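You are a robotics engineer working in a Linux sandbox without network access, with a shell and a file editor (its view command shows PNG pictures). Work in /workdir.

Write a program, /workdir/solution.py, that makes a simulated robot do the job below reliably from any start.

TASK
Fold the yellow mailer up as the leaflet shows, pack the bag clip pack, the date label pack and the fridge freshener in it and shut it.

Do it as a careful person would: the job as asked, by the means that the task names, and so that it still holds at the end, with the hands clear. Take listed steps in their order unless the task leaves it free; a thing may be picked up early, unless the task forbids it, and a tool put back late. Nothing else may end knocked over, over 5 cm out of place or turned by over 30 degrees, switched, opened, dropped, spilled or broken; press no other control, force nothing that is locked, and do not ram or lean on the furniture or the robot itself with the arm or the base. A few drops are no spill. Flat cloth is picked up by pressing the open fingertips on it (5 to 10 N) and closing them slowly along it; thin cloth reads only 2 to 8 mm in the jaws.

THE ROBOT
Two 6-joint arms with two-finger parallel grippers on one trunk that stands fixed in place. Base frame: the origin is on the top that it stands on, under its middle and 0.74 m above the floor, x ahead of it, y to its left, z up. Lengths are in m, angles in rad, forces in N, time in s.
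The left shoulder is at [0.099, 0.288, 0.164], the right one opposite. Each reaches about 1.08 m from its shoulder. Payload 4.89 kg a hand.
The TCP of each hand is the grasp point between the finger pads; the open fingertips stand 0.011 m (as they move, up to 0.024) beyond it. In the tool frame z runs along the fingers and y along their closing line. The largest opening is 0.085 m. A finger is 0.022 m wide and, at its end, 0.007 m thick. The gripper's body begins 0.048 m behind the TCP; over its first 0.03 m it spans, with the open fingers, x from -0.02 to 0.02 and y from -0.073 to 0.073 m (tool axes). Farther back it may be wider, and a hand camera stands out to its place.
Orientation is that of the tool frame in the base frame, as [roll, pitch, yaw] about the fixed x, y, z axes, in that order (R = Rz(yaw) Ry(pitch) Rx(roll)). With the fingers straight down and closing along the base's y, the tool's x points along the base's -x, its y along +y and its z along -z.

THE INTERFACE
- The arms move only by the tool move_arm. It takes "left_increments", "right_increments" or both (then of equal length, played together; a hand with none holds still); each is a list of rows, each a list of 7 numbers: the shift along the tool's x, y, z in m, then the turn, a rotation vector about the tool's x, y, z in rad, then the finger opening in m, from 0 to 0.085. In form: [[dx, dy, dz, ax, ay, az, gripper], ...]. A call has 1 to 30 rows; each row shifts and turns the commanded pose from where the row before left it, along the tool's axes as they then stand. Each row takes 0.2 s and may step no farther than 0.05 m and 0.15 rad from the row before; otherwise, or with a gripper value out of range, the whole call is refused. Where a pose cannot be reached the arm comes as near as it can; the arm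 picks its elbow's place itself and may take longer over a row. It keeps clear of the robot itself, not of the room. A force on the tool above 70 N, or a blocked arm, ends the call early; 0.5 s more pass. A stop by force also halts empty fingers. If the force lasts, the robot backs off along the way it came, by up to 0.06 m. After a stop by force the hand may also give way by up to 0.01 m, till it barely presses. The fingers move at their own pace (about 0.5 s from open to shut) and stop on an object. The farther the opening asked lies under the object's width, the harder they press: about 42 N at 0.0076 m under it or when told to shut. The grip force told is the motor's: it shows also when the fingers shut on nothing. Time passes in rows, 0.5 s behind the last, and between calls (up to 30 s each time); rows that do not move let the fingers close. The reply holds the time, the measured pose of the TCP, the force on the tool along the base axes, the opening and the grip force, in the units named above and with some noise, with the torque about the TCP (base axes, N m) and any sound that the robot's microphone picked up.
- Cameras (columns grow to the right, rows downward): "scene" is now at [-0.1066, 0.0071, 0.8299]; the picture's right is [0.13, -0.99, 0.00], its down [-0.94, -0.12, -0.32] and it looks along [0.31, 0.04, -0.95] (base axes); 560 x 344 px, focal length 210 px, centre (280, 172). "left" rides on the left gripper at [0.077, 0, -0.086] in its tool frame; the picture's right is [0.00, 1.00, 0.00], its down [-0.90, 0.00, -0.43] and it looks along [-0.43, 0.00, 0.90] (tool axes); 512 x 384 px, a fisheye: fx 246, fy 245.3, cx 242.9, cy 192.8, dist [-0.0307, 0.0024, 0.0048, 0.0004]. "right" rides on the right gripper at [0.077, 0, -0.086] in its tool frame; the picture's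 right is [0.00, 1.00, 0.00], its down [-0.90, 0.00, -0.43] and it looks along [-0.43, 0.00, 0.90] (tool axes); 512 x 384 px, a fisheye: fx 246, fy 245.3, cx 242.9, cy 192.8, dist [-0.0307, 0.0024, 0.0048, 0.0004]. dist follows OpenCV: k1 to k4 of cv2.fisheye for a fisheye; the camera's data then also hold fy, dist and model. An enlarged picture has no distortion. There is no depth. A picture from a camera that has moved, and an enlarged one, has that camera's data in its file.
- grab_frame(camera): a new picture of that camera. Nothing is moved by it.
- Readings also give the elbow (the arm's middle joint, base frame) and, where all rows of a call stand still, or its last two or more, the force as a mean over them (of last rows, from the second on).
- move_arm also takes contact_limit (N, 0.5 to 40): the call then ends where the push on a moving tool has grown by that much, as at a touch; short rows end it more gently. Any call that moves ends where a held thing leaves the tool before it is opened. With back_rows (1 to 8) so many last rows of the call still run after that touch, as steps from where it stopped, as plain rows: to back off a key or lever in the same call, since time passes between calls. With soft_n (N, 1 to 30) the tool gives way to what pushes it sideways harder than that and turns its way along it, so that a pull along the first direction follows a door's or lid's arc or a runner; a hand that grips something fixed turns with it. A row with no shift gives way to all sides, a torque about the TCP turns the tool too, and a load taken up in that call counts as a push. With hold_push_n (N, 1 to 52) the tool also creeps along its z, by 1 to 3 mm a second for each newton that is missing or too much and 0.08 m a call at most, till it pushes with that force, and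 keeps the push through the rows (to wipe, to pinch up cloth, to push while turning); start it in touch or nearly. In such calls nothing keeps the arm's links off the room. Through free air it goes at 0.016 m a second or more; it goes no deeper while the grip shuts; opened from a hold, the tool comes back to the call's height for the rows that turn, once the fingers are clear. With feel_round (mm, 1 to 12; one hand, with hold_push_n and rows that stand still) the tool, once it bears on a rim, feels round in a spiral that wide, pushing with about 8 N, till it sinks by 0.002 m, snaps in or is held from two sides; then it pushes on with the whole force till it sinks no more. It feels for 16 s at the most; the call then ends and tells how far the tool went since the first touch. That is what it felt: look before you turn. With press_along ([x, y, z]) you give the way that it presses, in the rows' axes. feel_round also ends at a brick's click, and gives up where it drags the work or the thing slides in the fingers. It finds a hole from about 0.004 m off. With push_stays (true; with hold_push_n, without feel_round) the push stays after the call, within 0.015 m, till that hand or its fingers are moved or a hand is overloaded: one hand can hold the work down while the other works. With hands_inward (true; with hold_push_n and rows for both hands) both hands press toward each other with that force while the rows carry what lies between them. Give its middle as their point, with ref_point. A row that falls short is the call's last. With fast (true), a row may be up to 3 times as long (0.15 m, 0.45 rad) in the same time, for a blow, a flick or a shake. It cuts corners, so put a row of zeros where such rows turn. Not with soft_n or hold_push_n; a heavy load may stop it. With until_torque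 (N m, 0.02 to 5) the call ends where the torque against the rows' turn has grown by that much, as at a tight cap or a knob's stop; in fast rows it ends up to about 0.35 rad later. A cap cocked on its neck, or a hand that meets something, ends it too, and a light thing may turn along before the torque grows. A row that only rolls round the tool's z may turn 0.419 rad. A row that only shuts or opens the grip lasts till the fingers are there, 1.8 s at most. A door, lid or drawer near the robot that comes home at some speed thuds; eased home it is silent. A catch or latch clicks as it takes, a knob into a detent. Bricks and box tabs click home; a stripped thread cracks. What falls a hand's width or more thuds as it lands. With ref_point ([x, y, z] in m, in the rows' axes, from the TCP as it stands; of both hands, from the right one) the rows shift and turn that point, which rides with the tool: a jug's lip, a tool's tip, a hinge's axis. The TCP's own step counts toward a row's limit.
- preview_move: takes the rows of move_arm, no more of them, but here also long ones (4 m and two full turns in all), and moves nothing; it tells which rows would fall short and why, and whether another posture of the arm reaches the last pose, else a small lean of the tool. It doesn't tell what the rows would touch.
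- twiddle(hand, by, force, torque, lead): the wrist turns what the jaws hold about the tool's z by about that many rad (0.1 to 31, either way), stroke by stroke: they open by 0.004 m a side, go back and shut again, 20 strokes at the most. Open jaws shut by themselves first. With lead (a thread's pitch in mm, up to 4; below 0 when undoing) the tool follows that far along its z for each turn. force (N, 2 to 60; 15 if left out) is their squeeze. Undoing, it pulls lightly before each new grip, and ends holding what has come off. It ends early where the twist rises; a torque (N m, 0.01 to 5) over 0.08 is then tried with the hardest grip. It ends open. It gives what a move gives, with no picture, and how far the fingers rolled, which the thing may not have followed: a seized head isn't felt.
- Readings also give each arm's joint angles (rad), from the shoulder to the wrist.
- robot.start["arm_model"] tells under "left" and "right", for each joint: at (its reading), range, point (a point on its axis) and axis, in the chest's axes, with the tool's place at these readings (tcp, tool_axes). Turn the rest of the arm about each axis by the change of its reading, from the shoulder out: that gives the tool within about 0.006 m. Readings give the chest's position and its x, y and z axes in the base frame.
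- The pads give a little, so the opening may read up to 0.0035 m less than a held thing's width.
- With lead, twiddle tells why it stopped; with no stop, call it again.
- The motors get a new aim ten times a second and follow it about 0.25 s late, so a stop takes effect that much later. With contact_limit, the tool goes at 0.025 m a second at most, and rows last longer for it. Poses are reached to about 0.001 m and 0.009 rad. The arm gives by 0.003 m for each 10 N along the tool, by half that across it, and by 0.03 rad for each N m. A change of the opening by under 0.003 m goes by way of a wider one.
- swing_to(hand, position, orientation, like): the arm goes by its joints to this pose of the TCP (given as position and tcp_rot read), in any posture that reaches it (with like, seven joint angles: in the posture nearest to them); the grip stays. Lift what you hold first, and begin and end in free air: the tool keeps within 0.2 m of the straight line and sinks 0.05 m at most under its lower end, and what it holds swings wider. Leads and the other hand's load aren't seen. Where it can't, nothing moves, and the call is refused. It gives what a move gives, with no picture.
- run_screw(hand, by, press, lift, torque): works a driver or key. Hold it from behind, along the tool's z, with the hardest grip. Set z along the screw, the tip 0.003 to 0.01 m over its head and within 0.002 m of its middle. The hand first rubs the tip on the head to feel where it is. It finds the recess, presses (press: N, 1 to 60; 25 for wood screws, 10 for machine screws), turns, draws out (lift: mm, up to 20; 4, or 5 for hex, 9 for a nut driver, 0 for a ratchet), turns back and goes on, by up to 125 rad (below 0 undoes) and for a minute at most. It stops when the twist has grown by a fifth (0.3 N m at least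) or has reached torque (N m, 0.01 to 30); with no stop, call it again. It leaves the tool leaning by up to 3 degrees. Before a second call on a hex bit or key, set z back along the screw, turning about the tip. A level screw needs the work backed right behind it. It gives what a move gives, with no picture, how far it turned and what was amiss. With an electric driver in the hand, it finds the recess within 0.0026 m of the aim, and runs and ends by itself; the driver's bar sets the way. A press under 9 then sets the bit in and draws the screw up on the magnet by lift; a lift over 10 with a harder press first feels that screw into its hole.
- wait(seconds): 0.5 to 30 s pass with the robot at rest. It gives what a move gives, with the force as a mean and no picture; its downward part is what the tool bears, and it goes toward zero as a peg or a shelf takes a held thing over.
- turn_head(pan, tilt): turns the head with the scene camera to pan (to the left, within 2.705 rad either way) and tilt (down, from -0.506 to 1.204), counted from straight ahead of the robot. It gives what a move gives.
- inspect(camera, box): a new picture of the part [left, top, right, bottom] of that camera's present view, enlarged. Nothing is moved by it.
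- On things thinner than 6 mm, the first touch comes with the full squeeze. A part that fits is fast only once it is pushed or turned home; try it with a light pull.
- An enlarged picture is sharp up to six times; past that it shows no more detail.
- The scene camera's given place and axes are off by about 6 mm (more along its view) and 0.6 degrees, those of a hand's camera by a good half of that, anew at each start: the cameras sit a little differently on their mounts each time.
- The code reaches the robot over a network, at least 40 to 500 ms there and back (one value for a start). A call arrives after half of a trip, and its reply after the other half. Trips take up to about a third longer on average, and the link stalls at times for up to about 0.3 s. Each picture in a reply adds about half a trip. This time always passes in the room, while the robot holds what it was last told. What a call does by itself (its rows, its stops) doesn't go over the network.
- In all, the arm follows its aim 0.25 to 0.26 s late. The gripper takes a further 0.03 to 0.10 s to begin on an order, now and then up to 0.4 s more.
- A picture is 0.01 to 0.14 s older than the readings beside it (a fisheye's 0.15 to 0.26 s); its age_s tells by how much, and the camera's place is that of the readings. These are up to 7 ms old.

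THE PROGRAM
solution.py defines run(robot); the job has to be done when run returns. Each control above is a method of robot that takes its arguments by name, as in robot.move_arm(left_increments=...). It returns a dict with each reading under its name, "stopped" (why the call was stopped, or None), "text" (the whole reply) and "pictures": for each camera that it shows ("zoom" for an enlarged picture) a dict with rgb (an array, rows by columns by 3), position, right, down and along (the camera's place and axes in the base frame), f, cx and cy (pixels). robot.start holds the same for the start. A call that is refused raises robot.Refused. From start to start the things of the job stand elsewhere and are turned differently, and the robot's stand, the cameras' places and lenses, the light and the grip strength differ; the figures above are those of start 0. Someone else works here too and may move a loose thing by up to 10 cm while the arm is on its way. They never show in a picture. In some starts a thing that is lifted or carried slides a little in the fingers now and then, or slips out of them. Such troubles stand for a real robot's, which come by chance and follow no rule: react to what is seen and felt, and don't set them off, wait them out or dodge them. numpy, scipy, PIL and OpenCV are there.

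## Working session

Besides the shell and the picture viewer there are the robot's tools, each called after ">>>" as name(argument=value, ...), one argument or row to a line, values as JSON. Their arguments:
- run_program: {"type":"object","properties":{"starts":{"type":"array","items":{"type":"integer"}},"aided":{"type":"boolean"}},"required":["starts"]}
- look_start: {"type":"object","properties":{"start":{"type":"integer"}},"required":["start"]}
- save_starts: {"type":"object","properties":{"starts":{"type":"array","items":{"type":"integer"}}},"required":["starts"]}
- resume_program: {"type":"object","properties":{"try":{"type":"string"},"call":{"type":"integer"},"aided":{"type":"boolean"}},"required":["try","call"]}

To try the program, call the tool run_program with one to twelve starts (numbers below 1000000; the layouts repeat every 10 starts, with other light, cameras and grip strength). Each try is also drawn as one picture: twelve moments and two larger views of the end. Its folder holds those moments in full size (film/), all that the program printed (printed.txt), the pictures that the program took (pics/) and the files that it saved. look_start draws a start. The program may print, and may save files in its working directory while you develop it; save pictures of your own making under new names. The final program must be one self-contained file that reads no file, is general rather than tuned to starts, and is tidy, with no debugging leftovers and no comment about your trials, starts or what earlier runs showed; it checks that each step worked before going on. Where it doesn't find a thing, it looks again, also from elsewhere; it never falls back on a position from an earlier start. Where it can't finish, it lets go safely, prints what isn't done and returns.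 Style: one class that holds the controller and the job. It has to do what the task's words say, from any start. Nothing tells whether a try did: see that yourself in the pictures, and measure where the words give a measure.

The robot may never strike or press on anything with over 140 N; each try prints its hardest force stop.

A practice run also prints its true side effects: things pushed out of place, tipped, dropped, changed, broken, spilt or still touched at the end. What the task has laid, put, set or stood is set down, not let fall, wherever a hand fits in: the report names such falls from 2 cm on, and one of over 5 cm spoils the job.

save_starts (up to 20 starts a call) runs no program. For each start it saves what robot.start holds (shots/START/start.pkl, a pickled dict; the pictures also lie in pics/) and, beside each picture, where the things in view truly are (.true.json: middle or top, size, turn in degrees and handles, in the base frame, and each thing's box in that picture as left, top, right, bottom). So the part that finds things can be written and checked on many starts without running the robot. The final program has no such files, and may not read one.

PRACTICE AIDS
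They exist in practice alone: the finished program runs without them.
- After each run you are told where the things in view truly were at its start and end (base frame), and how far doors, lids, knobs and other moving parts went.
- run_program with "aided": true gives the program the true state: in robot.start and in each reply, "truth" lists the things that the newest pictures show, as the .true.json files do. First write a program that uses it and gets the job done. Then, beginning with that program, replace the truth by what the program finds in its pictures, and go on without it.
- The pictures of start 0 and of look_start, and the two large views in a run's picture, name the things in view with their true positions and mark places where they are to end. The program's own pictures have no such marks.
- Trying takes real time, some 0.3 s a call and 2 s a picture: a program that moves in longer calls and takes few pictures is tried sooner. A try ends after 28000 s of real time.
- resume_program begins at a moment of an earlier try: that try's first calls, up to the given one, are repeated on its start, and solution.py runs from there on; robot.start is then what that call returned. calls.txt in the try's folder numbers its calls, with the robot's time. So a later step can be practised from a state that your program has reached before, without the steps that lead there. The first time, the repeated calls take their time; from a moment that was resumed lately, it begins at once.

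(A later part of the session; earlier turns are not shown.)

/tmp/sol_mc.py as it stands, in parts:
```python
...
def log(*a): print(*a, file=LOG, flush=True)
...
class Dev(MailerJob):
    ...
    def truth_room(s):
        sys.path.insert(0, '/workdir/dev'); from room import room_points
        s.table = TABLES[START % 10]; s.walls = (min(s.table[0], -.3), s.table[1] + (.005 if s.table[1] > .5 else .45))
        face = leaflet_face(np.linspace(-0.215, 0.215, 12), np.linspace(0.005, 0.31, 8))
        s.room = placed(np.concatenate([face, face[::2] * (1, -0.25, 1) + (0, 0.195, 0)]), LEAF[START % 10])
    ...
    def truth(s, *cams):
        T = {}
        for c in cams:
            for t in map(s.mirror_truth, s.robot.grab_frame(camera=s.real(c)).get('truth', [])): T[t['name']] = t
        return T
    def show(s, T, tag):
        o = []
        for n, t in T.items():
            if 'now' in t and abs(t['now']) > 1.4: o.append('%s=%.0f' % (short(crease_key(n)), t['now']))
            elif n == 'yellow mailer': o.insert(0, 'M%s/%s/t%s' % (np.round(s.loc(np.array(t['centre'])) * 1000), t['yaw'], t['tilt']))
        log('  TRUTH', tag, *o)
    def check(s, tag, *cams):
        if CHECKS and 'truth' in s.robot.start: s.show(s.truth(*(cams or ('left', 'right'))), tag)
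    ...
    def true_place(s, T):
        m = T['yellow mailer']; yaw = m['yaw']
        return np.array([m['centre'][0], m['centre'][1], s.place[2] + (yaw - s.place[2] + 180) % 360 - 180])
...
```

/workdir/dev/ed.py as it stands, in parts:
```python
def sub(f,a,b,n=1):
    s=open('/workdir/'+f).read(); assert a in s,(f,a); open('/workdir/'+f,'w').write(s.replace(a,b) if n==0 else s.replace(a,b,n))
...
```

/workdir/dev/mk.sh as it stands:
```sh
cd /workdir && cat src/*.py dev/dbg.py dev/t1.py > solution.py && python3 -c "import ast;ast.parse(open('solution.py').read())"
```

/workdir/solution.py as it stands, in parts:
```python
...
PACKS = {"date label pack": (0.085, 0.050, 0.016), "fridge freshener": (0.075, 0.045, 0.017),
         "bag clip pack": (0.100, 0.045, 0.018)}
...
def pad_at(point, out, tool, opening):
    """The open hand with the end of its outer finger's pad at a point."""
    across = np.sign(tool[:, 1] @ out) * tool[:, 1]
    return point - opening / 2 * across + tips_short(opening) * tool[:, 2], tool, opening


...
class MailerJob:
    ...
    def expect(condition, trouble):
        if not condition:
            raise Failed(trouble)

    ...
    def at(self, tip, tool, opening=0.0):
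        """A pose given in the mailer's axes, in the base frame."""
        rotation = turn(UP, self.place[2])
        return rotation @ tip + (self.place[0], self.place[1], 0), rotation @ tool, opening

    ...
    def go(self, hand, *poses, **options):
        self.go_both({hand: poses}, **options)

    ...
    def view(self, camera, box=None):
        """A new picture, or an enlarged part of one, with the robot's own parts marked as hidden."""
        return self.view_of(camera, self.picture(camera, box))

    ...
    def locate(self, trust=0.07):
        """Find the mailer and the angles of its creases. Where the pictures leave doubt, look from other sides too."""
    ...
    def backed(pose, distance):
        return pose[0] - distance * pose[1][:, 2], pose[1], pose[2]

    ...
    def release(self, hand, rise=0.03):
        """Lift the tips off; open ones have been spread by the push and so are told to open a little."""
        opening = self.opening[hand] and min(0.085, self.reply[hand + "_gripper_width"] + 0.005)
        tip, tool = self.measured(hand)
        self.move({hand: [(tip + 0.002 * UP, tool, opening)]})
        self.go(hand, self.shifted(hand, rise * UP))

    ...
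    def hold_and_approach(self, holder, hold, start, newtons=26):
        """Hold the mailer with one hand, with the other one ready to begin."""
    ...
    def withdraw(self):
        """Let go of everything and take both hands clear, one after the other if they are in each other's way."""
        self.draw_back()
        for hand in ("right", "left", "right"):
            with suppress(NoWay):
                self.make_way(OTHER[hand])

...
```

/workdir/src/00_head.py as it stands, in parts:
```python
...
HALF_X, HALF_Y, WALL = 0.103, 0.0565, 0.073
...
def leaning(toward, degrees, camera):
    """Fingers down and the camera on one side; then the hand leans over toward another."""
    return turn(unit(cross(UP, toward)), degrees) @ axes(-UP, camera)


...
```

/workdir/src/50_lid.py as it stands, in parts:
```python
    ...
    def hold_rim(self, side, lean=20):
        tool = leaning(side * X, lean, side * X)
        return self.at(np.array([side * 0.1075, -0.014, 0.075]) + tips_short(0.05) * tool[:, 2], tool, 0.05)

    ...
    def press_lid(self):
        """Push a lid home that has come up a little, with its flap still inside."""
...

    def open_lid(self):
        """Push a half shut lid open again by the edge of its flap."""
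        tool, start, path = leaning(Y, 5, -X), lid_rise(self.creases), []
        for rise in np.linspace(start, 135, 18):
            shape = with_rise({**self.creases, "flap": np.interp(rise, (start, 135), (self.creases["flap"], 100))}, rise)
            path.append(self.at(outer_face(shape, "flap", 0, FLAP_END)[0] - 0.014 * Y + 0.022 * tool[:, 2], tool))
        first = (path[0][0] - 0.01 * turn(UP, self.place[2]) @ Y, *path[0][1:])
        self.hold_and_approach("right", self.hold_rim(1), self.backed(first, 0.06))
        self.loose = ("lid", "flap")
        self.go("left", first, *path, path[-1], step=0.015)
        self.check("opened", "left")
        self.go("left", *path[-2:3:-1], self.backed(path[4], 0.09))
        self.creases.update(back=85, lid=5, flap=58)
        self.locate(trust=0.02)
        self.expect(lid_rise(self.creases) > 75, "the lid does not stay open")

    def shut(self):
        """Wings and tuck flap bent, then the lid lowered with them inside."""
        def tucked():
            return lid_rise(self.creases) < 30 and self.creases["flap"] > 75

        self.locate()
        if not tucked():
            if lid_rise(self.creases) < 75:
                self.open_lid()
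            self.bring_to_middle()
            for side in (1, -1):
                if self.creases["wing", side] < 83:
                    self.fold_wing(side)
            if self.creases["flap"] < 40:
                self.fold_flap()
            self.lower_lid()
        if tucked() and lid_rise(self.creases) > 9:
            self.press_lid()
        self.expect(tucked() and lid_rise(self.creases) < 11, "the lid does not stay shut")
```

```bash
cd /workdir && cat src/10_motion.py src/15_look.py
```

```text
class MailerJob:
    """The controller of both arms, and the job."""

    def __init__(self, robot):
        self.robot = robot
        self.mirrored = False
        self.begin(robot.start)
        self.random = np.random.default_rng(0)
        self.place = np.zeros(3)
        self.creases = dict(FLAT)
        self.packs = {}
        self.carried = self.taken = None
        self.clicks = 0
        self.dead_ends = []
        self.room = np.zeros((0, 3))
        self.table = (-0.2, 0.6, -0.8, 0.8)
        self.walls = (-1.0, 2.0)
        self.packed = []
        self.locked = []
        self.loose = ()
        self.calibrated = False
        self.overview = None
        self.mounts = {camera: np.zeros(6) for camera in ("scene", *HANDS)}
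        self.mount_doubts = {"scene": np.array([0.006, 0.006, 0.012, 0.6, 0.6, 0.6]),
                             **dict.fromkeys(HANDS, np.repeat([0.0035, 0.35], 3))}

    @staticmethod
    def expect(condition, trouble):
        if not condition:
            raise Failed(trouble)

    # ---- The robot, seen directly or in the mirror ----

    def begin(self, reply):
        self.read(reply)
        self.aim = {hand: self.measured(hand) for hand in HANDS}
        self.opening = {hand: min(0.085, self.reply[hand + "_gripper_width"]) for hand in HANDS}

    def real(self, name):
        """The robot's own name for a hand or a camera."""
        return OTHER.get(name, name) if self.mirrored else name

    def read(self, reply):
        self.reply = dict(reply)
        for hand in HANDS:
            for name, signs in (("position", MIRROR), ("tcp_rot", -MIRROR), ("wrist_force", MIRROR), ("gripper_width", 1), ("joint angles", 1)):
                self.reply[f"{hand}_{name}"] = np.multiply(reply[f"{self.real(hand)}_{name}"], signs if self.mirrored else 1)

    def send(self, rows, options):
        signs = MIRROR if self.mirrored else np.ones(3)
        given = {self.real(hand) + "_increments": (own * np.r_[signs, signs * signs[1], 1]).tolist() for hand, own in rows.items()}
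        given.update({name: (value * signs).tolist() if name == "press_along" else value for name, value in options.items()})
        self.read(self.robot.move_arm(**given))

    def picture(self, camera, box):
        if box is None:
            picture = self.robot.grab_frame(camera=self.real(camera))["pictures"][self.real(camera)]
        else:
            picture = self.robot.inspect(camera=self.real(camera), box=box)["pictures"]["zoom"]
        return {**picture, **{name: picture[name] * MIRROR for name in ("position", "right", "down", "along") if self.mirrored}}

    # ---- Moving ----

    def measured(self, hand):
        tool = Rotation.from_euler("xyz", self.reply[hand + "_tcp_rot"]).as_matrix()
        return np.array(self.reply[hand + "_position"]) + TIP * tool[:, 2], tool

    def force(self, hand):
        return np.array(self.reply[hand + "_wrist_force"])

    def at(self, tip, tool, opening=0.0):
        """A pose given in the mailer's axes, in the base frame."""
        rotation = turn(UP, self.place[2])
        return rotation @ tip + (self.place[0], self.place[1], 0), rotation @ tool, opening

    def rows(self, hand, poses, step):
        """The rows of move_arm that lead through these poses, each with the number of the pose that it leads to."""
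        (tip, tool), rows = self.aim[hand], []
        for number, (goal, goal_tool, opening) in enumerate(poses):
            spin = Rotation.from_matrix(tool.T @ goal_tool).as_rotvec()
            count = int(max(np.linalg.norm(goal - tip) / step, np.linalg.norm(spin) / 0.145)) + 1
            shift, roll = (goal - tip) / count, Rotation.from_rotvec(spin / count).as_matrix()
            for _ in range(count):
                rows.append([*(tool.T @ shift + TIP * (UP - roll[:, 2])), *(spin / count), opening, number])
                tool = tool @ roll
            tip, tool = goal, goal_tool
        return rows

    def move(self, paths, step=0.045, goes_on=3, **options):
        """Lead one hand or both through their poses. Returns why the move ended early, if it did."""
        rows = {hand: self.rows(hand, poses, step) for hand, poses in paths.items()}
        pressing = {hand: self.force(hand)[2] for hand in HANDS if hand not in paths and self.force(hand)[2] > 15}
        count = max(len(own) for own in rows.values())
        for own in rows.values():
            own += [[0.0] * 6 + own[-1][6:]] * (count - len(own))
        trouble, first = None, 0
        for first in range(0, count, 30):
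            self.send({hand: np.array(own[first:first + 30])[:, :7] for hand, own in rows.items()}, options)
            self.clicks += self.reply["text"].partition("heard:")[2].partition("\n")[0].count("click")
            trouble = self.reply["stopped"] or ("out of reach" if "out of reach" in self.reply["text"] else None)
            if trouble:
                break
        for hand, poses in paths.items():
            self.aim[hand], self.opening[hand] = poses[-1][:2], poses[-1][2]
            if trouble or "hold_push_n" in options or np.linalg.norm(self.force(hand)) < 1.8:
                self.take_aim(hand)
        if trouble and len(paths) == 1:
            self.take_aim(OTHER[hand])
        if trouble and "held thing left" in trouble and goes_on and not self.carried:
            # Card that springs off the fingers stops the arms as a lost load would.
            row = min(count - 1, first + int(re.search(r"row (\d+)", trouble + " row 1")[1]) - 1)
            for hand, newtons in pressing.items():
                self.bear_down(hand, newtons)
            return self.move({hand: poses[rows[hand][row][7]:] for hand, poses in paths.items()}, step, goes_on - 1, **options)
        if not trouble and not options and goes_on and max(np.linalg.norm(self.aim[hand][0] - poses[-1][0]) for hand, poses in paths.items()) > 0.004:
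            return self.move({hand: poses[-1:] for hand, poses in paths.items()}, step, 0)
        return trouble

    def take_aim(self, hand):
        """Work out where the arm is told to be from where it is and what it bears."""
        (tip, tool), force = self.measured(hand), self.force(hand)
        if np.linalg.norm(force) > 2.5:
            tip = tip - 0.00015 * (force + tool[:, 2] * (force @ tool[:, 2]))
        self.aim[hand] = (tip, tool)

    def go_both(self, paths, **options):
        trouble = self.move(paths, **options)
        if trouble:
            raise Failed(f"a move was stopped: {trouble}")

    def go(self, hand, *poses, **options):
        self.go_both({hand: poses}, **options)

    def shifted(self, hand, shift, opening=None):
        tip, tool = self.aim[hand]
        return tip + shift, tool, self.opening[hand] if opening is None else opening

    # ---- Finding a free way ----

    def mailer_points(self):
        return np.concatenate([PANEL_POINTS[name] @ rotation.T + shift
                               for name, (rotation, shift) in panel_frames(self.place, self.creases).items()])

    def obstacles(self):
        """Points on the mailer where it stands up from the table, and on the packs."""
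        points = self.mailer_points()
        return np.concatenate([points[points[:, 2] > 0.006], *[pack_points(*pack) for pack in self.packs.items()]])

    def arm(self, hand, pose=None):
        """The capsules of an arm, at a pose or where it is now."""
        if pose is None:
            return arm_at(hand, np.delete(self.reply[hand + "_joint angles"], 2), self.opening[hand])[2]
        q = joints_for(hand, *pose[:2])
        self.expect(q is not None, f"the {self.real(hand)} hand cannot reach its place")
        return arm_at(hand, q, pose[2])[2]

    def wall_gap(self, capsules):
        ahead = np.array(capsules[:2])[..., 0]
        return (np.minimum(ahead - self.walls[0], self.walls[1] - ahead) - capsules[2]).min()

    def clearances(self, hand, q, opening, other, points=()):
        """Room to spare: in the joints, to the arm itself, the mast, the other arm, the leaflet, the walls, the points and the table."""
        if q is None:
            return np.full(8, -1.0)
        arm = arm_at(hand, q, opening, self.carried == hand)[2]
        moving = (arm[0][1:], arm[1][1:], arm[2][1:] - 0.012 * (np.arange(12) == 0))
        reach = UPPER * np.sin(q[1]) + FORE * np.sin(q[1] + q[2]) + WRIST_2 * np.cos(q[1] + q[2] - q[3])
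        return np.array([min(0.2 * (np.minimum(q - JOINT_LOW, JOINT_HIGH - q).min() - 0.05), reach - 0.09),
                         (capsule_gaps(arm, arm) - SELF_MARGIN).min(), capsule_gaps(arm, MAST).min(),
                         (capsule_gaps(arm, other) - OTHER_MARGIN).min(), point_gap(moving, self.room), self.wall_gap(moving),
                         point_gap(moving, points), (np.minimum(moving[0][:, 2], moving[1][:, 2]) - moving[2]).min()])

    def room_for(self, hand, poses, other=None):
        """The least room that an arm has on these poses, not counting the mailer, the packs and the table."""
        other = other or self.arm(OTHER[hand])
        joints = [joints_for(hand, tip, tool) for tip, tool, _ in poses]
        if any(q is None for q in joints) or np.abs(np.diff(joints + joints[-1:], axis=0)).max() > 2.5:
            return -1.0
        return min(self.clearances(hand, q, pose[2], other)[:6].min() for q, pose in zip(joints, poses))

    def plan(self, hand, pose):
        """Joint angles that lead to a pose without touching anything, if need be by a narrower margin."""
        start, goal = joints_for(hand, *self.aim[hand]), joints_for(hand, *pose[:2])
        if start is None or goal is None:
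            raise NoWay(f"the {self.real(hand)} hand cannot reach its place")
        for caution in (1.0, 0.5):
            way = self.free_way(hand, start, goal, max(pose[2], self.opening[hand]), caution)
            if way:
                return way
        self.dead_ends.append((hand, pose[0]))
        raise NoWay(f"there is no free way for the {self.real(hand)} hand")

    def free_way(self, hand, start, goal, opening, caution):
        scene = (opening, self.arm(OTHER[hand]), self.obstacles())
        wanted = caution * np.array([0.0, 0.006, 0.025, 0.03, 0.025, 0.025, 0.025, 0.035])
        ends = [(q, np.minimum(self.clearances(hand, q, *scene) - 0.002, wanted)) for q in (start, goal)]
        known = {}

        def free(q):
            needed = np.min([least + 0.12 * caution ** 2 * max(0, joint_distance(q, end) - 0.03) for end, least in ends] + [wanted], axis=0)
            return np.all(self.clearances(hand, q, *scene) >= needed)

        def joined(a, b):
            key, count = (*a, *b), int(joint_distance(a, b) / 0.015) + 1
            if key not in known:
                known[key] = free(b) and all(free(a + (b - a) * (i + 1) / count) for i in self.random.permutation(count - 1))
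            return known[key]

        def raised(q, height, upright):
            tip, tool, _ = arm_at(hand, q)
            if upright:
                tip, tool = tip - 0.1 * tool[:, 2] * (1, 1, 0), axes(-UP, tool[:, 0] - tool[2, 0] * np.sign(tool[2, 2]) * tool[:, 2])
            higher = joints_for(hand, np.array([tip[0], tip[1], max(height, tip[2])]), tool)
            return q if higher is None or abs(higher[5] - q[5]) > 1.5 else higher

        over = [[start, raised(start, height, first), raised(goal, height, second), goal]
                for height in (0.12, 0.2, 0.3, 0.38) for first in (False, True) for second in (False, True)]
        for x, y, z in ((0.30, 0.22, 0.33), (0.36, 0.33, 0.33)):
            aside = joints_for(hand, np.array([x, y if hand == "left" else -y, z]), axes(-UP, -X))
            aside[5] = (start[5] + goal[5]) / 2
            over += [[start, raised(start, first, False), aside, raised(goal, second, False), goal]
                     for first in (0.12, 0.25) for second in (0.12, 0.25)]
        for radius, z in ((0.29, 0.2), (0.25, 0.42)):
            drawn_in = joints_for("right", SHOULDER * (1, 1, 0) + (radius, 0, z), axes(-UP, -X))
            over += [[start, raised(start, height, False), *[np.r_[q[0], drawn_in[1:5], q[5]] for q in (start, goal)],
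                      raised(goal, height, False), goal] for height in (0.12, 0.25)]
        for way in [[start, goal]] + sorted(over, key=way_length):
            if all(joined(a, b) for a, b in zip(way, way[1:])):
                return self.shortened(way, joined)
        ways = [way for way in (self.search(hand, start, goal, joined) for _ in range(3)) if way]
        return min((self.shortened(way, joined) for way in ways), key=way_length, default=None)

    def search(self, hand, start, goal, joined):
        """Grow two trees of free ways till they meet."""
        trees = [[[start]], [[goal]]]
        for attempt in range(300):
            own, other = trees[attempt % 2], trees[1 - attempt % 2]
            kind, near = self.random.random(), own[self.random.integers(len(own))][-1]
            if kind < 0.3:
                sample = joints_for(hand, self.random.uniform((0.2, -0.5, 0.15), (0.45, 0.5, 0.5)), axes(-UP, -X))
                if sample is not None:
                    sample[5] = start[5] + (goal[5] - start[5]) * self.random.random()
            elif kind < 0.7:
                tip, tool, _ = arm_at(hand, near)
                sample = joints_for(hand, tip + self.random.normal((0, 0, 0.08), 0.05), tool)
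            else:
                sample = start + (goal - start) * self.random.random(6) + self.random.normal(0, 0.4, 6)
            if sample is None:
                continue
            branch = min(own, key=lambda way: joint_distance(way[-1], sample))
            if joined(branch[-1], sample):
                own.append(branch + [sample])
                for twig in sorted(other, key=lambda way: joint_distance(way[-1], sample))[:2]:
                    if joined(sample, twig[-1]):
                        return (own[-1] + twig[::-1])[::-1 if attempt % 2 else 1]
        return None

    def shortened(self, way, joined):
        for _ in range(20 * (len(way) > 2)):
            i, j = sorted(self.random.integers(len(way) - 1, size=2))
            a, b = (way[k] + (way[k + 1] - way[k]) * self.random.random() for k in (i, j))
            if i < j and joined(a, b):
                way = way[:i + 1] + [a, b] + way[j + 1:]
        return way

    def travel(self, hand, pose):
        """Go to a pose through free air, and ease into it."""
        way = self.plan(hand, pose)
        dense = np.concatenate([np.linspace(a, b, int(np.abs(b - a).max() / 0.02) + 1, endpoint=False)
                                for a, b in zip(way, way[1:])] + [way[-1:]])
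        places = [arm_at(hand, q)[:2] for q in dense]
        cost = np.cumsum([0] + [max(np.linalg.norm(b[0] - a[0]) / 0.036,
                                    Rotation.from_matrix(a[1].T @ b[1]).magnitude() / 0.115)
                                for a, b in zip(places, places[1:])])
        marks = [*np.arange(0.5, cost[-1] - 0.9, 1.0), max(0, cost[-1] - 0.6), max(0, cost[-1] - 0.15)]
< truncated lines 278-331 >
....table[:2], (y - 0.27, y + 0.27), [0])) for y in (-0.5, 0, 0.5)]
        return tiles + [self.view(hand) for hand in HANDS]

    def lookouts(self):
        """Pictures of the whole table, with the hands at one place after another."""
        yield self.look_around()
        for spots in (((0.30, 0.45), (0.30, -0.45)), ((0.32, 0.12), (0.25, -0.66)), ((0.25, 0.66), (0.32, -0.12)),
                      ((-0.05, 0.72), (-0.05, -0.72))):
            for hand, (x, y) in sorted(zip(HANDS, spots), key=lambda each: -abs(each[1][1])):
                self.travel(hand, (np.array([x, y, 0.40]), axes(-UP, unit((0.06 - x, np.sign(y) * 0.42 - y, 0))), 0.07))
            yield self.look_around()

    def survey(self):
        """Find the table's edges, the blank, the leaflet and the packs."""
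        farthest = max(self.robot.start[hand + "_position"][0] for hand in HANDS)
        self.read(self.robot.turn_head(pan=0.0, tilt=1.2))
        self.go_both({hand: [self.shifted(hand, (-0.04, 0, 0.40 - self.aim[hand][0][2]))] for hand in HANDS})
        views = []
        for number, more in enumerate(self.lookouts()):
            views += more
            self.find_table(views)
            found = self.find_blank(views)
            if found:
                self.find_leaflet(views)
            self.allow_for_walls(farthest)
            if found:
                if self.room[:, 1].sum() > 0 and not self.mirrored:
                    self.mirrored, self.room = True, self.room * MIRROR
                    self.begin(self.robot.wait(seconds=0.5))
                    return self.survey()
                if number and self.spot_packs(views, list(PACKS)):
                    return self.locate()
        raise Failed("the mailer and the three packs were not all found")

    def find_table(self, views):
        xs, ys = np.arange(-0.6, 0.9, 0.01), np.arange(-1.2, 1.2, 0.01)
        kinds = np.array([kinds_at(view, grid(xs, ys, [0])) for view in views]).reshape(len(views), len(xs), len(ys))
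        top = np.isin(kinds, (TABLE, YELLOW)).sum(0) - 0.4 * np.isin(kinds, (GREY, WHITE)).sum(0)

        def extent(values, gains):
            middle = np.argmin(np.abs(values - 0.06))
            return values[middle - np.argmax(np.cumsum(gains[middle::-1]))], values[middle + np.argmax(np.cumsum(gains[middle:]))]

        near, far = extent(xs, top[:, np.abs(ys) < 0.45].sum(1))
        self.table = (near, far, *extent(ys, top[(near < xs) & (xs < far)].sum(0)))

    def allow_for_walls(self, farthest):
        """A wall may stand right at the table's far edge, unless a hand has been beyond it or the leaflet faces that way."""
        near, far = self.table[:2]
        is_open = farthest > far + 0.03 or (len(self.room) and self.room[:, 0].mean() < (near + far) / 2)
        self.walls = (min(near, -0.3), far + (0.5 if is_open else 0.005))

    def table_spots(self, step):
        return grid(np.arange(*self.table[:2], step), np.arange(*self.table[2:], step), [0])

    def find_blank(self, views):
        spots = self.table_spots(0.02)
        kinds = np.array([kinds_at(view, spots) for view in views])
        spots = spots[(kinds == YELLOW).sum(0) > (kinds == TABLE).sum(0)]
        places = (spots[:, None] + grid([0], [0], np.arange(-180, 180, 8))).reshape(-1, 3)
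        score, place = best_match(views, blank_template(), places, (0.02, 0.02, 8))
        if score > 0.5:
            self.place = place
        return score > 0.5

    def find_leaflet(self, views):
        """The leaflet stands on the table, in the arms' way; it is told from the blank by its drawings."""
        views = [copy.copy(view) for view in views]
        for view in views:
            blank = np.zeros(view.kinds.shape, np.uint8)
            for _, _, _, outline in PANELS.values():
                corners = projected(view, placed(np.insert(outline_points(outline, 0.03), 2, 0, axis=1), self.place))
                cv2.fillPoly(blank, [corners.astype(np.int32)], 1)
            view.kinds = np.where(cv2.dilate(blank, np.ones((15, 15))) & (view.kinds == YELLOW), TABLE, view.kinds)
        spots = self.table_spots(0.025)
        drawn = np.array([kinds_at(view, spots + 0.05 * UP) == YELLOW for view in views]).any(0)
        spots = spots[cKDTree(spots[drawn]).query(spots)[0] < 0.13]
        # It stands along one of the table's long edges and faces the other one.
        spots[:, 2] = np.where(spots[:, 0] < np.mean(self.table[:2]), 90, 270)
        places = (spots[:, None] + grid([0], [0], np.arange(-30, 31, 10))).reshape(-1, 3)
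        score, place = best_match(views, leaflet_template(), places, (0.025, 0.025, 10))
        face = leaflet_face(np.linspace(-0.215, 0.215, 12), np.linspace(0.005, 0.31, 8))
        self.room = placed(np.concatenate([face, face[::2] * (1, -0.25, 1) + (0, 0.195, 0)]), place) if score > 0.5 else np.zeros((0, 3))

    def spot_packs(self, views, names):
        """Search the whole table for these packs. Returns whether all of them were found."""
        spots = self.table_spots(0.012)
        if self.creases["front"] > 45:
            spots = spots[np.abs(placed(spots - self.place * (1, 1, 0), (0, 0, -self.place[2]))[:, :2] / (HALF_X, HALF_Y)).max(1) > 1]
        kinds = np.array([kinds_at(view, spots + 0.017 * UP) for view in views])
        for name in names:
            self.packs.pop(name, None)
            coloured = spots[(kinds == PACK_COLOURS[name]).any(0)]
            likely = spots[cKDTree(coloured).query(spots)[0] < 0.026] if len(coloured) else coloured
            places = (likely[:, None] + grid([0], [0], np.arange(0, 180, 15))).reshape(-1, 3)
            score, place = best_match(views, pack_template(name), places, (0.012, 0.012, 15))
            if score > 1.1:
                self.packs[name] = place
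        return all(name in self.packs for name in names)

    def find_packs(self):
        """Find anew every pack that is not in the mailer."""
        views = []
        for more in self.lookouts():
            views += more
            if self.spot_packs(views, [name for name in PACKS if name not in self.packed]):
                return
        raise Failed("a pack is lost")

    def look_at_pack(self, hand, name):
        """Take a close look at a pack from a hand above it. Returns whether it is there."""
        places = self.packs[name] + grid(*[np.arange(-8, 9) * 0.004] * 2, np.arange(-28, 29, 7))
        score, place = best_match(self.view(hand), name, places, (0.004, 0.004, 7), match_closely)
        if score > 0.9:
            self.packs[name] = place
        return score > 0.9

    def doubts(self):
        """By how much each crease may have changed since it was last seen."""
        doubts = {name: 5.0 for name in FLAT}
        for side in (1, -1):
            chain = [("outer", side), ("top", side), ("inner", side)]
            if side in self.locked:
                doubts.update(dict.fromkeys(chain + [("front ear", side), ("back ear", side)], 0.3))
            elif abs(sum(self.creases[name] for name in chain)) < 4:
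                doubts.update(dict.fromkeys(chain, 0.5))
            elif self.creases["inner", side] < 48:
                doubts["top", side] = 1.0
        if self.creases["front"] < 4:
            doubts = dict.fromkeys(FLAT, 0.3)
        return {**doubts, **dict.fromkeys(self.loose, 20.0)}

    def fit(self, views, place, creases, panels, reaches):
        """Fit the mailer's place and creases, and the cameras' mounts, to the edges of these panels in the pictures."""
        count = 3 + len(FLAT)
        before = np.concatenate([place, list(creases.values()), *self.mounts.values()])
        doubt = np.concatenate([(0.02, 0.02, 10), list(self.doubts().values()), *self.mount_doubts.values()])
        now = before.copy()
        for reach in reaches:
            normal, aim = np.diag(doubt ** -2.0), (before - now) / doubt ** 2
            for view in views:
                own = count + 6 * list(self.mounts).index(view.camera) + np.arange(6)
                rows = edge_equations(self.corrected(view, now[own]), now[:3], dict(zip(FLAT, now[3:])), reach, panels)
                rows[:, count:-1] = rows[:, count:-1] @ np.kron(np.eye(2), view.mount)
                used = np.r_[:count, own]
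                normal[np.ix_(used, used)] += rows[:, :-1].T @ rows[:, :-1]
                aim[used] += rows[:, :-1].T @ rows[:, -1]
            now += np.linalg.solve(normal, aim)
        spread, creases = np.sqrt(np.diag(np.linalg.inv(normal))), dict(zip(FLAT, now[3:]))
        found = edges_found(views, now[:3], creases, 0.002, panels)
        return SimpleNamespace(place=now[:3], creases=creases, mounts=dict(zip(self.mounts, now[count:].reshape(-1, 6))),
                               spread=dict(zip(FLAT, spread[3:])), share=found.sum() / (len(found) + 15))

    def carried_by(self, names):
        return np.any([~CARRIES["floor"]] + [CARRIES[name] for name in names], axis=0)

    def fit_place(self, views):
        """Fit the panels that have not just been folded; if they are not where they were, search round about."""
        steady = ~self.carried_by(self.loose)
        found = self.fit(views, self.place, self.creases, steady, (0.014, 0.009, 0.006, 0.004, 0.003, 0.002))
        if found.share < 0.7:
            points = np.concatenate([PANEL_POINTS[name][::4] @ rotation.T + shift for (name, (rotation, shift)), used
                                     in zip(panel_frames((0, 0, 0), self.creases).items(), steady) if used])
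            most = 176 if self.creases["front"] < 4 else 48
            places = self.place + grid(*[np.arange(-9, 10) * 0.016] * 2, np.arange(-most, most + 1, 8))
            place = best_match(views, template((points, {YELLOW: 1, TABLE: -2, WHITE: -1})), places, (0.016, 0.016, 8))[1]
            other = self.fit(views, place, self.creases, steady, (0.014, 0.009, 0.006, 0.004, 0.003, 0.002))
            found = other if other.share > found.share + 0.03 else found
        return found

    def fit_mailer(self, views, trust):
        """Fit the mailer's place, try all angles for the creases that have just been folded, and fit everything.

        trust: how much it counts, for each degree, that a crease ends where folding usually leaves it.
        """
        found = self.fit_place(views)
        creases = dict(found.creases)
        for view in views:
            self.corrected(view, found.mounts[view.camera])
        for name in self.loose:
            panels = CARRIES[name] & ~self.carried_by([other for other in self.loose if other != name and carries(name, other)])
            angles = np.arange(-30, 130, 1.5 if name in ("back", "lid") else 2.5)
            scores = [(edges_found(views, found.place, shape, 0.003, panels) - 0.42).sum() - 0.5 * table_through(views, found.place, shape, panels)
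                      for shape in ({**creases, name: angle} for angle in angles)]
            creases[name] = angles[np.argmax(scores - trust * np.abs(angles - self.creases[name]))]
        return self.fit(views, found.place, creases, CARRIES["floor"], (0.008, 0.005, 0.003, 0.002, 0.002))

    def mailer_views(self):
        return [self.close_up(self.mailer_points())] + [self.view(hand) for hand in HANDS]

    def viewpoints(self, hand):
        """Poses from which a hand's camera looks at the mailer from the side, the nearest first."""
        scene, poses = (0.07, self.arm(OTHER[hand]), self.obstacles()), []
        for out in map(heading, range(0, 360, 45)):
            for height in (0.17, 0.24, 0.31):
                pose = self.at(0.06 * out + height * UP, leaning(out, 20, out), 0.07)
                if (self.clearances(hand, joints_for(hand, *pose[:2]), *scene) > (0.01, 0.01, 0.015, 0.03, 0.03, 0.03, 0.03, 0)).all():
                    poses.append(pose)
                    break
        here = joints_for(hand, *self.aim[hand])
        return sorted(poses, key=lambda pose: joint_distance(here, joints_for(hand, *pose[:2])))

    def more_views(self, hands):
        for hand in hands:
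            for pose in self.viewpoints(hand)[:3]:
                try:
                    self.travel(hand, pose)
                except NoWay:
                    break
                yield self.view(hand)

    def locate(self, trust=0.07):
        """Find the mailer and the angles of its creases. Where the pictures leave doubt, look from other sides too."""
        views = self.mailer_views()
        others = self.more_views([hand for hand in HANDS if self.force(hand)[2] < 5 and self.carried != hand])
        while True:
            found = self.fit_mailer(views, trust)
            in_sight = [name for name in self.loose if name != "flap" or lid_rise(found.creases) > 11]
            if found.share > 0.52 and all(found.spread[name] < 1.9 for name in in_sight):
                break
            view = next(others, None)
            if view is None:
                if found.share < 0.42 and self.creases["back"] > 40:
                    self.loose = tuple(name for name in FLAT if name in self.loose or carries("back", name) and self.doubts()[name] > 1)
                self.expect(found.share > 0.42, "the mailer is not seen well enough")
                break
            views = views + [view]
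        self.place, self.creases, self.loose = found.place, found.creases, ()

    def confirm(self):
        """With the hands about to touch it, make sure that nobody has moved the mailer."""
        found = self.fit_place(self.mailer_views())
        off = np.abs(found.place - self.place) / ((0.004, 0.004, 2) if self.calibrated else (0.012, 0.012, 4))
        self.expect(found.share < 0.45 or off.max() < 1, "the mailer has been moved")

    def calibrate(self):
        """Look at the flat blank from several sides, to learn how the cameras really sit on their mounts."""
        views = []
        for hand in HANDS:
            self.make_way(hand)
            poses = self.viewpoints(hand)
            self.expect(poses, "a hand's camera cannot get over the blank")
            chosen = poses[:1]
            for _ in range(2):
                chosen.append(max(poses, key=lambda pose: min(np.linalg.norm(pose[1] - other[1]) for other in chosen)))
            for pose in sorted(chosen, key=lambda pose: joints_for(hand, *pose[:2])[5]):
                self.travel(hand, pose)
                views.append(self.view(hand))
            self.travel(hand, self.rest_poses(hand)[0])
        views.append(self.close_up(placed(FLAT_POINTS, self.place)))
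        found = self.fit(views, self.place, self.creases, CARRIES["floor"], (0.014, 0.009, 0.006, 0.004, 0.003, 0.002, 0.002))
        self.expect(min(edges_found([view], found.place, FLAT, 0.002, CARRIES["floor"]).mean() for view in views) > 0.6,
                    "the pictures of the blank do not agree")
        self.place, self.mounts, self.calibrated = found.place, found.mounts, True
        self.mount_doubts = {camera: np.repeat([0.0006, 0.06], 3) for camera in self.mounts}
```

```bash
cd /workdir && cat dev/ed.py && cat > dev/e1.py <<'EOF'
from ed import *
sub('src/50_lid.py', '''    def open_lid(self):
''', '''    def press_front(self):
        """Push a front wall upright that leans out from under the shut lid; the friction of its ears keeps it there."""
        tool = leaning(Y, -12, -X)
        path = [self.at(*pad_at(np.array([0.03, -HALF_Y - gap, 0.062]), -Y, tool, 0.08)) for gap in (0.02, 0.01, 0.004, 0.0)]
        self.hold_and_approach("right", self.hold_rim(1), self.backed(path[0], 0.05), 18)
        self.loose = ("front",)
        self.go("left", *path, path[-1], step=0.005)
        self.check("front", "left")
        self.go("left", path[0], self.backed(path[0], 0.1), step=0.01)
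        self.release("right", 0.1)
        self.creases["front"] = 88
        self.locate()

    def open_lid(self):
''')
sub('src/50_lid.py', '''            self.press_lid()
        self.expect(''', '''            self.press_lid()
        if tucked() and self.creases["front"] < 86:
            self.press_front()
        self.expect(''')
EOF
(cd dev && python3 e1.py) && cat runs/092_start8797/solution.py | tail -30; tail -30 runs/091_start8797/printed.txt; sed -n 1,60p src/00_head.py
```

```text
def sub(f,a,b,n=1):
    s=open('/workdir/'+f).read(); assert a in s,(f,a); open('/workdir/'+f,'w').write(s.replace(a,b) if n==0 else s.replace(a,b,n))
def between(f,a,b,new):
    s=open('/workdir/'+f).read(); i=s.index(a); j=s.index(b,i+1) if b else len(s); open('/workdir/'+f,'w').write(s[:i]+new+s[j:])
def run(robot):
    T={}
    for c in ('left','right','scene'):
        for t in robot.grab_frame(camera=c).get('truth',[]): T[t['name']]=t
    for t in robot.start.get('truth',[]): T.setdefault(t['name'],t)
    print(robot.start['text'][-600:])
    print({n[14:]:t.get('now') for n,t in T.items()})
The mailer is folded, packed and shut.
"""Fold a roll-end mailer, pack three small packs in it and shut it, with two arms.

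Hand poses are those of the shut fingertips. The mailer's own axes start in the middle of its
floor: x runs to its right side wall, y to its lid, z up. Angles of creases are in degrees.
The steps are written for a leaflet on the robot's right; with one on its left they are done mirrored.
"""
import copy
import re
from contextlib import suppress
from types import SimpleNamespace

import cv2
import numpy as np
from scipy.spatial import cKDTree
from scipy.spatial.transform import Rotation

HANDS = ("left", "right")
OTHER = {"left": "right", "right": "left"}
X, Y, UP = np.eye(3)
MIRROR = np.array([1, -1, 1])

# Gripper: the shut tips lie TIP beyond the TCP; PAD is half their size along the tool's x and y.
TIP = 0.0243
PAD = (0.011, 0.0075)
STIFFNESS = 3600.0
SCOOP_OPENING = 0.05

# Right arm (the left one is its mirror image): shoulder, link lengths and joint ranges.
SHOULDER = np.array([0.06, -0.42, 0.164])
BASES = np.array([SHOULDER, SHOULDER * MIRROR])
UPPER, FORE, WRIST_1, WRIST_2, FLANGE = 0.425, 0.392, 0.134, 0.100, 0.242
JOINT_LOW = np.array([-2.967, -1.658, 0.25, -1.152, 0.30, -3.054])
JOINT_HIGH = np.array([2.967, 1.955, 2.862, 4.765, 2.84, 3.054])
LINK_RADII = np.array([0.065, 0.06, 0.05, 0.055, 0.038, 0.04, 0.04, 0.04, 0.04, 0.018, 0.012, 0.012, 0.022])
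SELF_MARGIN = np.array([[0.04 if 5 <= j <= 7 and i <= 2 else 0.03 if j >= 8 and i <= 4 else -1.0
                         for j in range(13)] for i in range(13)])
OTHER_MARGIN = np.array([[0.03 if min(i, j) <= 2 else 0.02 if min(i, j) <= 4 else 0.008 for j in range(13)] for i in range(13)])
MAST = (np.array([[0, 0, 0.05], [-0.09, 0, 0.11], [0.0, 0, 0.12]]),
        np.array([[0, 0, 0.06], [0.045, 0, 0.11], [-0.13, 0, 0.8]]), np.array([0.05, 0.028, 0.024]))

# The blank: thickness, and the distances of its creases and edges from the middle of the floor.
CARD, DOUBLE_WALL = 0.003, 0.0098
HALF_X, HALF_Y, WALL = 0.103, 0.0565, 0.073
WALL_TOP, INNER, SIDE_END = 0.1762, 0.183, 0.2535
EAR, EAR_END, WING, WING_END = 0.100, 0.151, 0.092, 0.155
LID, FLAP, FLAP_END = 0.1296, 0.2389, 0.305

# Card springs back by nearly half, so front and back wall are pushed this far over to stay upright.
OVERFOLD = {"front": 159, "back": 153}

# The packs: length, width and height.
PACKS = {"date label pack": (0.085, 0.050, 0.016), "fridge freshener": (0.075, 0.045, 0.017),
         "bag clip pack": (0.100, 0.045, 0.018)}

# What a pixel may show.
HIDDEN, GREY, TABLE, YELLOW, WHITE, RED, GREEN, BLUE = range(8)
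PACK_COLOURS = {"date label pack": BLUE, "fridge freshener": GREEN, "bag clip pack": RED}
PACK_TINTS = {"date label pack": (-1, 0, 1), "fridge freshener": (-0.8, 1.3, -0.5), "bag clip pack": (0.5, -0.25, -0.25)}
LEAFLET_LEAN = 30
```

```bash
cd /workdir && for s in 80 81 82 83 84 85 86 87 88 89; do echo $s; grep -a "TRUTH locate\|SEEN\|LOOK.*locate" runs/089_start$s/log.txt | tail -2 | cut -c1-220; done
```

```text
80
  LOOK 59 locate clock 994.3 pics 3 cpu 2 share 0.58 lid~0.4 flap~17.7
  SEEN [  0.2409   0.0023 -91.5118] front=89 back=92 lid=85 flap=87 Rout=90 Rtop=67 Rinn=99 Rfe=83 Rbe=90 Rwin=84 Lout=91 Ltop=73 Linn=102 Lfe=85 Lbe=90 Lwin=85
81
  LOOK 62 locate clock 1010.4 pics 3 cpu 1 share 0.67 lid~0.4 flap~1.0
  SEEN [  0.2381   0.0023 -90.6451] front=89 back=91 lid=86 flap=90 Rout=90 Rtop=84 Rinn=104 Rfe=81 Rbe=90 Rwin=85 Lout=91 Ltop=79 Linn=101 Lfe=90 Lbe=90 Lwin=89
82
  LOOK 62 locate clock 1081.5 pics 3 cpu 2 share 0.58 lid~0.5 flap~3.3
  SEEN [  0.2432   0.0009 -90.0809] front=89 back=91 lid=82 flap=91 Rout=90 Rtop=84 Rinn=104 Rfe=83 Rbe=90 Rwin=86 Lout=90 Ltop=74 Linn=101 Lfe=90 Lbe=90 Lwin=81
83
  LOOK 54 locate clock 846.7 pics 3 cpu 1 share 0.59 lid~0.5 flap~1.9
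  SEEN [  0.2452   0.0036 -90.7834] front=89 back=92 lid=84 flap=91 Rout=90 Rtop=82 Rinn=101 Rfe=84 Rbe=90 Rwin=84 Lout=91 Ltop=76 Linn=101 Lfe=89 Lbe=90 Lwin=88
84
  LOOK 60 locate clock 1003.0 pics 3 cpu 2 share 0.54 lid~0.5 flap~2.9
  SEEN [  0.2367   0.0036 -89.5357] front=89 back=92 lid=84 flap=90 Rout=91 Rtop=71 Rinn=101 Rfe=84 Rbe=90 Rwin=86 Lout=90 Ltop=77 Linn=101 Lfe=89 Lbe=90 Lwin=85
85
  LOOK 56 locate clock 1012.2 pics 3 cpu 1 share 0.78 lid~0.6 flap~0.5
  SEEN [  0.2407   0.0026 -90.9092] front=88 back=92 lid=88 flap=88 Rout=90 Rtop=85 Rinn=103 Rfe=90 Rbe=90 Rwin=85 Lout=90 Ltop=77 Linn=101 Lfe=90 Lbe=90 Lwin=89
86
  LOOK 52 locate clock 919.9 pics 3 cpu 1 share 0.75 lid~0.5 flap~0.4
  SEEN [  0.2401   0.0016 -90.1747] front=88 back=91 lid=87 flap=88 Rout=90 Rtop=79 Rinn=101 Rfe=83 Rbe=90 Rwin=87 Lout=90 Ltop=75 Linn=103 Lfe=89 Lbe=90 Lwin=88
87
  LOOK 53 locate clock 939.8 pics 3 cpu 1 share 0.83 lid~0.6 flap~0.4
  SEEN [  0.2106   0.0023 -90.2273] front=88 back=92 lid=88 flap=88 Rout=90 Rtop=83 Rinn=105 Rfe=90 Rbe=90 Rwin=86 Lout=90 Ltop=77 Linn=101 Lfe=89 Lbe=90 Lwin=86
88
  LOOK 52 locate clock 895.0 pics 3 cpu 1 share 0.80 lid~0.5 flap~0.4
  SEEN [  0.2388   0.0008 -89.4376] front=88 back=93 lid=86 flap=89 Rout=90 Rtop=85 Rinn=104 Rfe=84 Rbe=90 Rwin=87 Lout=90 Ltop=75 Linn=101 Lfe=89 Lbe=90 Lwin=83
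89
  LOOK 63 locate clock 1156.4 pics 3 cpu 2 share 0.55 lid~0.4 flap~20.0
  SEEN [  0.2358   0.0004 -87.8753] front=89 back=92 lid=85 flap=90 Rout=90 Rtop=65 Rinn=101 Rfe=85 Rbe=90 Rwin=90 Lout=91 Ltop=77 Linn=101 Lfe=90 Lbe=90 Lwin=90
```

```bash
cd /workdir && grep -n "press_front" src/*.py && cmp solution.py final_091.py && echo "solution is tested build" && cat runs/092_start8797/printed.txt | cut -c1-900 && cat > dev/t1.py <<'EOF'


GUARD, CHECKS, UNTIL = False, True, 99
def main(j):
    j.truth_room()
    j.overview = j.view('scene')
    T = j.truth('scene', 'left', 'right')
    j.place = np.array([0.191, 0.002, -85.0]); j.place = j.true_place(T)
    j.creases.update(front=84, back=91, lid=86, flap=89)
    for s in (1, -1):
        j.creases.update({('outer', s): 90, ('top', s): 79, ('inner', s): 101, ('front ear', s): 86, ('back ear', s): 90, ('wing', s): 87})
    j.locked = [1, -1]; j.packed = list(PACKS)
    j.show(T, 'begin'); log(j.place)
    j.locate(); log('front seen', j.creases['front'])
    j.press_front(); log('front seen', j.creases['front'])
    j.withdraw()
    j.show(j.truth('scene', 'left', 'right'), 'end')
EOF
sh dev/mk.sh && echo built
```

```text
src/50_lid.py:101:    def press_front(self):
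src/50_lid.py:149:            self.press_front()
solution is tested build
61, 1.772, -0.272]
left_elbow: [0.0362, 0.4609, 0.5862]
right_position: [0.1897, -0.1109, 0.1959]
right_tcp_rot: [3.136, 0.372, -1.477]
right_wrist_force: [-0.6, 0.1, 0.0]
right_moment: [-0.03, -0.03, 0.0]
right_gripper_width: 0.0564
right_grip_force: 0.2
right_joint angles: [0.473, -0.641, 0.0, 2.461, 1.96, 1.225, -1.168]
right_elbow: [-0.1671, -0.5318, 0.5041]
right joints allow a turn about the tool's z of: [4.189, -1.745]
chest position: [-0.0, 0.0001, 0.1639]
chest axes: [[1.0, 0.0, 0.0], [0.0, 1.0, 0.0], [0.0, 0.0, 1.0]]
head pan, tilt: [0.002, 1.201]
stops so far: 2, the hardest at 72 N
{'': None, 'inside': None, 'k': None, 'er': None, 'right wall top': 83.6, 'lid': 90.1, 'tuck flap': 89.2, 'front wall': 83.4, 'right lid wing': 90.2, 'right inner wall': 95.8, 'right outer wall': 89.7, 'right front ear': 89.5, 'left wall top': 84.6, 'right back ear': 89.5, 'left front ear': 89.5, 'left lid wing': 89.4, 'left inner wall': 94.8, 'back wall': 91.0, 'left outer wall': 89.6}
built
```

>>> resume_program(
  try="091_start8797",
  call=589,
  aided=true,
)

```text
start 8797: the program ran to its end; ended at 1156 s after 30 calls; force stops 0; side effects: none; picture: runs/093_start8797/film.png
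truly, at the start (base frame, m): yellow mailer middle [0.038, -0.175, 0.002], turned -93.0 degrees; bag clip pack middle [0.198, 0.066, 0.009], turned -108.0 degrees; yellow mailer inside top [0.042, -0.175, 0.003], turned -93.0 degrees; date label pack middle [0.177, 0.257, 0.008], turned 135.0 degrees; fridge freshener middle [-0.013, -0.657, 0.009], turned -106.0 degrees; mailer leaflet middle [0.343, -0.623, 0.133], turned -104.0 degrees; yellow mailer tuck flap middle [0.309, -0.191, 0.002], turned to -0.0 degrees (shut 90.0, open 0.0); yellow mailer left lid wing middle [0.228, -0.067, 0.002], turned to 0.0 degrees (shut 90.0, open 0.0); yellow mailer lid middle [0.222, -0.186, 0.002], turned to -0.0 degrees (shut 90.0, open 0.0); yellow mailer right lid wing middle [0.214, -0.305, 0.002], turned to 0.0 degrees (shut 90.0, open 0.0); yellow mailer left back ear middle [0.137, -0.055, 0.002], turned to 0.0 degrees (shut 90.0, open 0.0)
truly, at the end (base frame, m): mailer leaflet middle [0.343, -0.623, 0.133], turned -104.0 degrees
truly, parts that move: yellow mailer tuck flap turns from 90 (shut) to 0 (open) degrees: -0 at the start, -0 to 89.4 on the way, 89.4 at the end; yellow mailer left lid wing turns from 90 (shut) to 0 (open) degrees: 0 at the start, 0 to 89.4 on the way, 89.4 at the end; yellow mailer lid turns from 90 (shut) to 0 (open) degrees: -0 at the start, -0 to 90.1 on the way, 90.1 at the end; yellow mailer right lid wing turns from 90 (shut) to 0 (open) degrees: 0 at the start, 0 to 90.2 on the way, 90.2 at the end; yellow mailer left back ear turns from 90 (shut) to 0 (open) degrees: 0 at the start, 0 to 0 on the way, 0 at the end; yellow mailer right wall top turns from 90 (shut) to 0 (open) degrees: 83.6 at the start, 83.5 to 83.6 on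 the way, 83.5 at the end; yellow mailer front wall turns from 90 (shut) to 0 (open) degrees: 83.4 at the start, 83.4 to 86.4 on the way, 86.4 at the end; yellow mailer right inner wall turns from 90 (shut) to 0 (open) degrees: 95.8 at the start, 95.8 to 95.9 on the way, 95.9 at the end
```

```bash
cd /workdir && cut -c1-260 runs/093_start8797/log.txt
```

```text
  TRUTH begin M[0. 0. 2.]/-85.0/t0 Rtop=84 lid=90 flap=89 front=83 Rinn=96 Rout=90 Rfe=90 Ltop=85 Lfe=90 Lwin=89 Linn=95 back=91 Lout=90 Rwin=90
[  0.191   0.002 -85.   ]
  LOOK 1 locate clock 1118.3 pics 3 cpu 0 share 0.79 err [-2.5  0.7  0.2] Rtop-5 lid-5 Rwin-3 Rinn+5 Rfe-4 Ltop-6 Lfe-4 Linn+6
  TRUTH locate M[1. 2. 2.]/-85.0/t0 Rtop=84 lid=90 flap=89 front=83 Rwin=90 Rinn=96 Rout=90 Rfe=90 Ltop=85 Lfe=90 Lwin=89 Linn=95 back=91 Lout=90
front seen 82.436694068461
1123.6 travel r [108 -14 102] e [1.1 0.4 0.2] F [-1  0  0] w50.4  
1125.5 travel l [ 30 -46 110] e [ 0.3 -0.6  1.3] F [0 0 0] w79.9  
  LOOK 2 confirm clock 1125.5 pics 3 cpu 0 share 0.75 err [-2.5  0.7  0.2] Rtop-5 Rwin-3 lid-5 Rinn+5 Rfe-4 Ltop-6 Lfe-4 Linn+6
1129.3 press r [105 -12  71] e [-1.3  1.8  3.9] F [ 1  0 12] w51.2/2N  
1130.3 bear_down r [105 -12  71] e [-1.7  1.6  5.7] F [ 1 -1 15] w51.2/3N  
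1131.3 bear_down r [105 -12  71] e [-1.5  1.7  6.4] F [ 1  0 17] w51.7/4N  
1135.5 press_front l [ 30 -16  59] e [-0.3 -1.3 -0.8] F [ 0 -4 -1] w80.4 H[ 1 -1 17] 
  TRUTH front Rtop=84 lid=90 Rwin=90 Rout=90 Rinn=96 Rfe=90 flap=89 front=86 back=91 Lwin=89 Ltop=85 Linn=95 Lfe=90 Lout=90
1139.3 press_front l [ 29 -57 158] e [-0.7 -1.   0.9] F [ 0  0 -1] w80.2 H[-1 -1 17] 
1140.3 release r [105 -13  73] e [-0.1 -1.   0. ] F [0 0 0] w57.0  
1141.7 release r [107 -14 173] e [ 2.  -1.1  0.4] F [ 1 -1  0] w57.0  
  LOOK 3 locate clock 1141.7 pics 3 cpu 1 share 0.75 front~0.8
  TRUTH locate Rtop=84 lid=90 flap=89 front=86 Rwin=90 Rinn=96 Rout=90 Rfe=90 Ltop=84 back=91 Lwin=89 Lfe=90 Linn=95 Lout=90
front seen 87.2648004607902
1145.2 draw_back l [ 28 -65 198] e [-0.6  0.7  0.1] F [0 0 0] w80.2  
   (going on)
1150.4 travel r [417 133 380] e [ 0.7 -0.2  0.1] F [1 1 1] w57.0  
1150.4 travel r [417 133 380] e [ 0.7 -0.2  0.1] F [1 1 1] w57.0  
1155.1 travel l [-378  206  381] e [ 2.4 -1.   0.7] F [0 0 0] w80.2  
  TRUTH end
```

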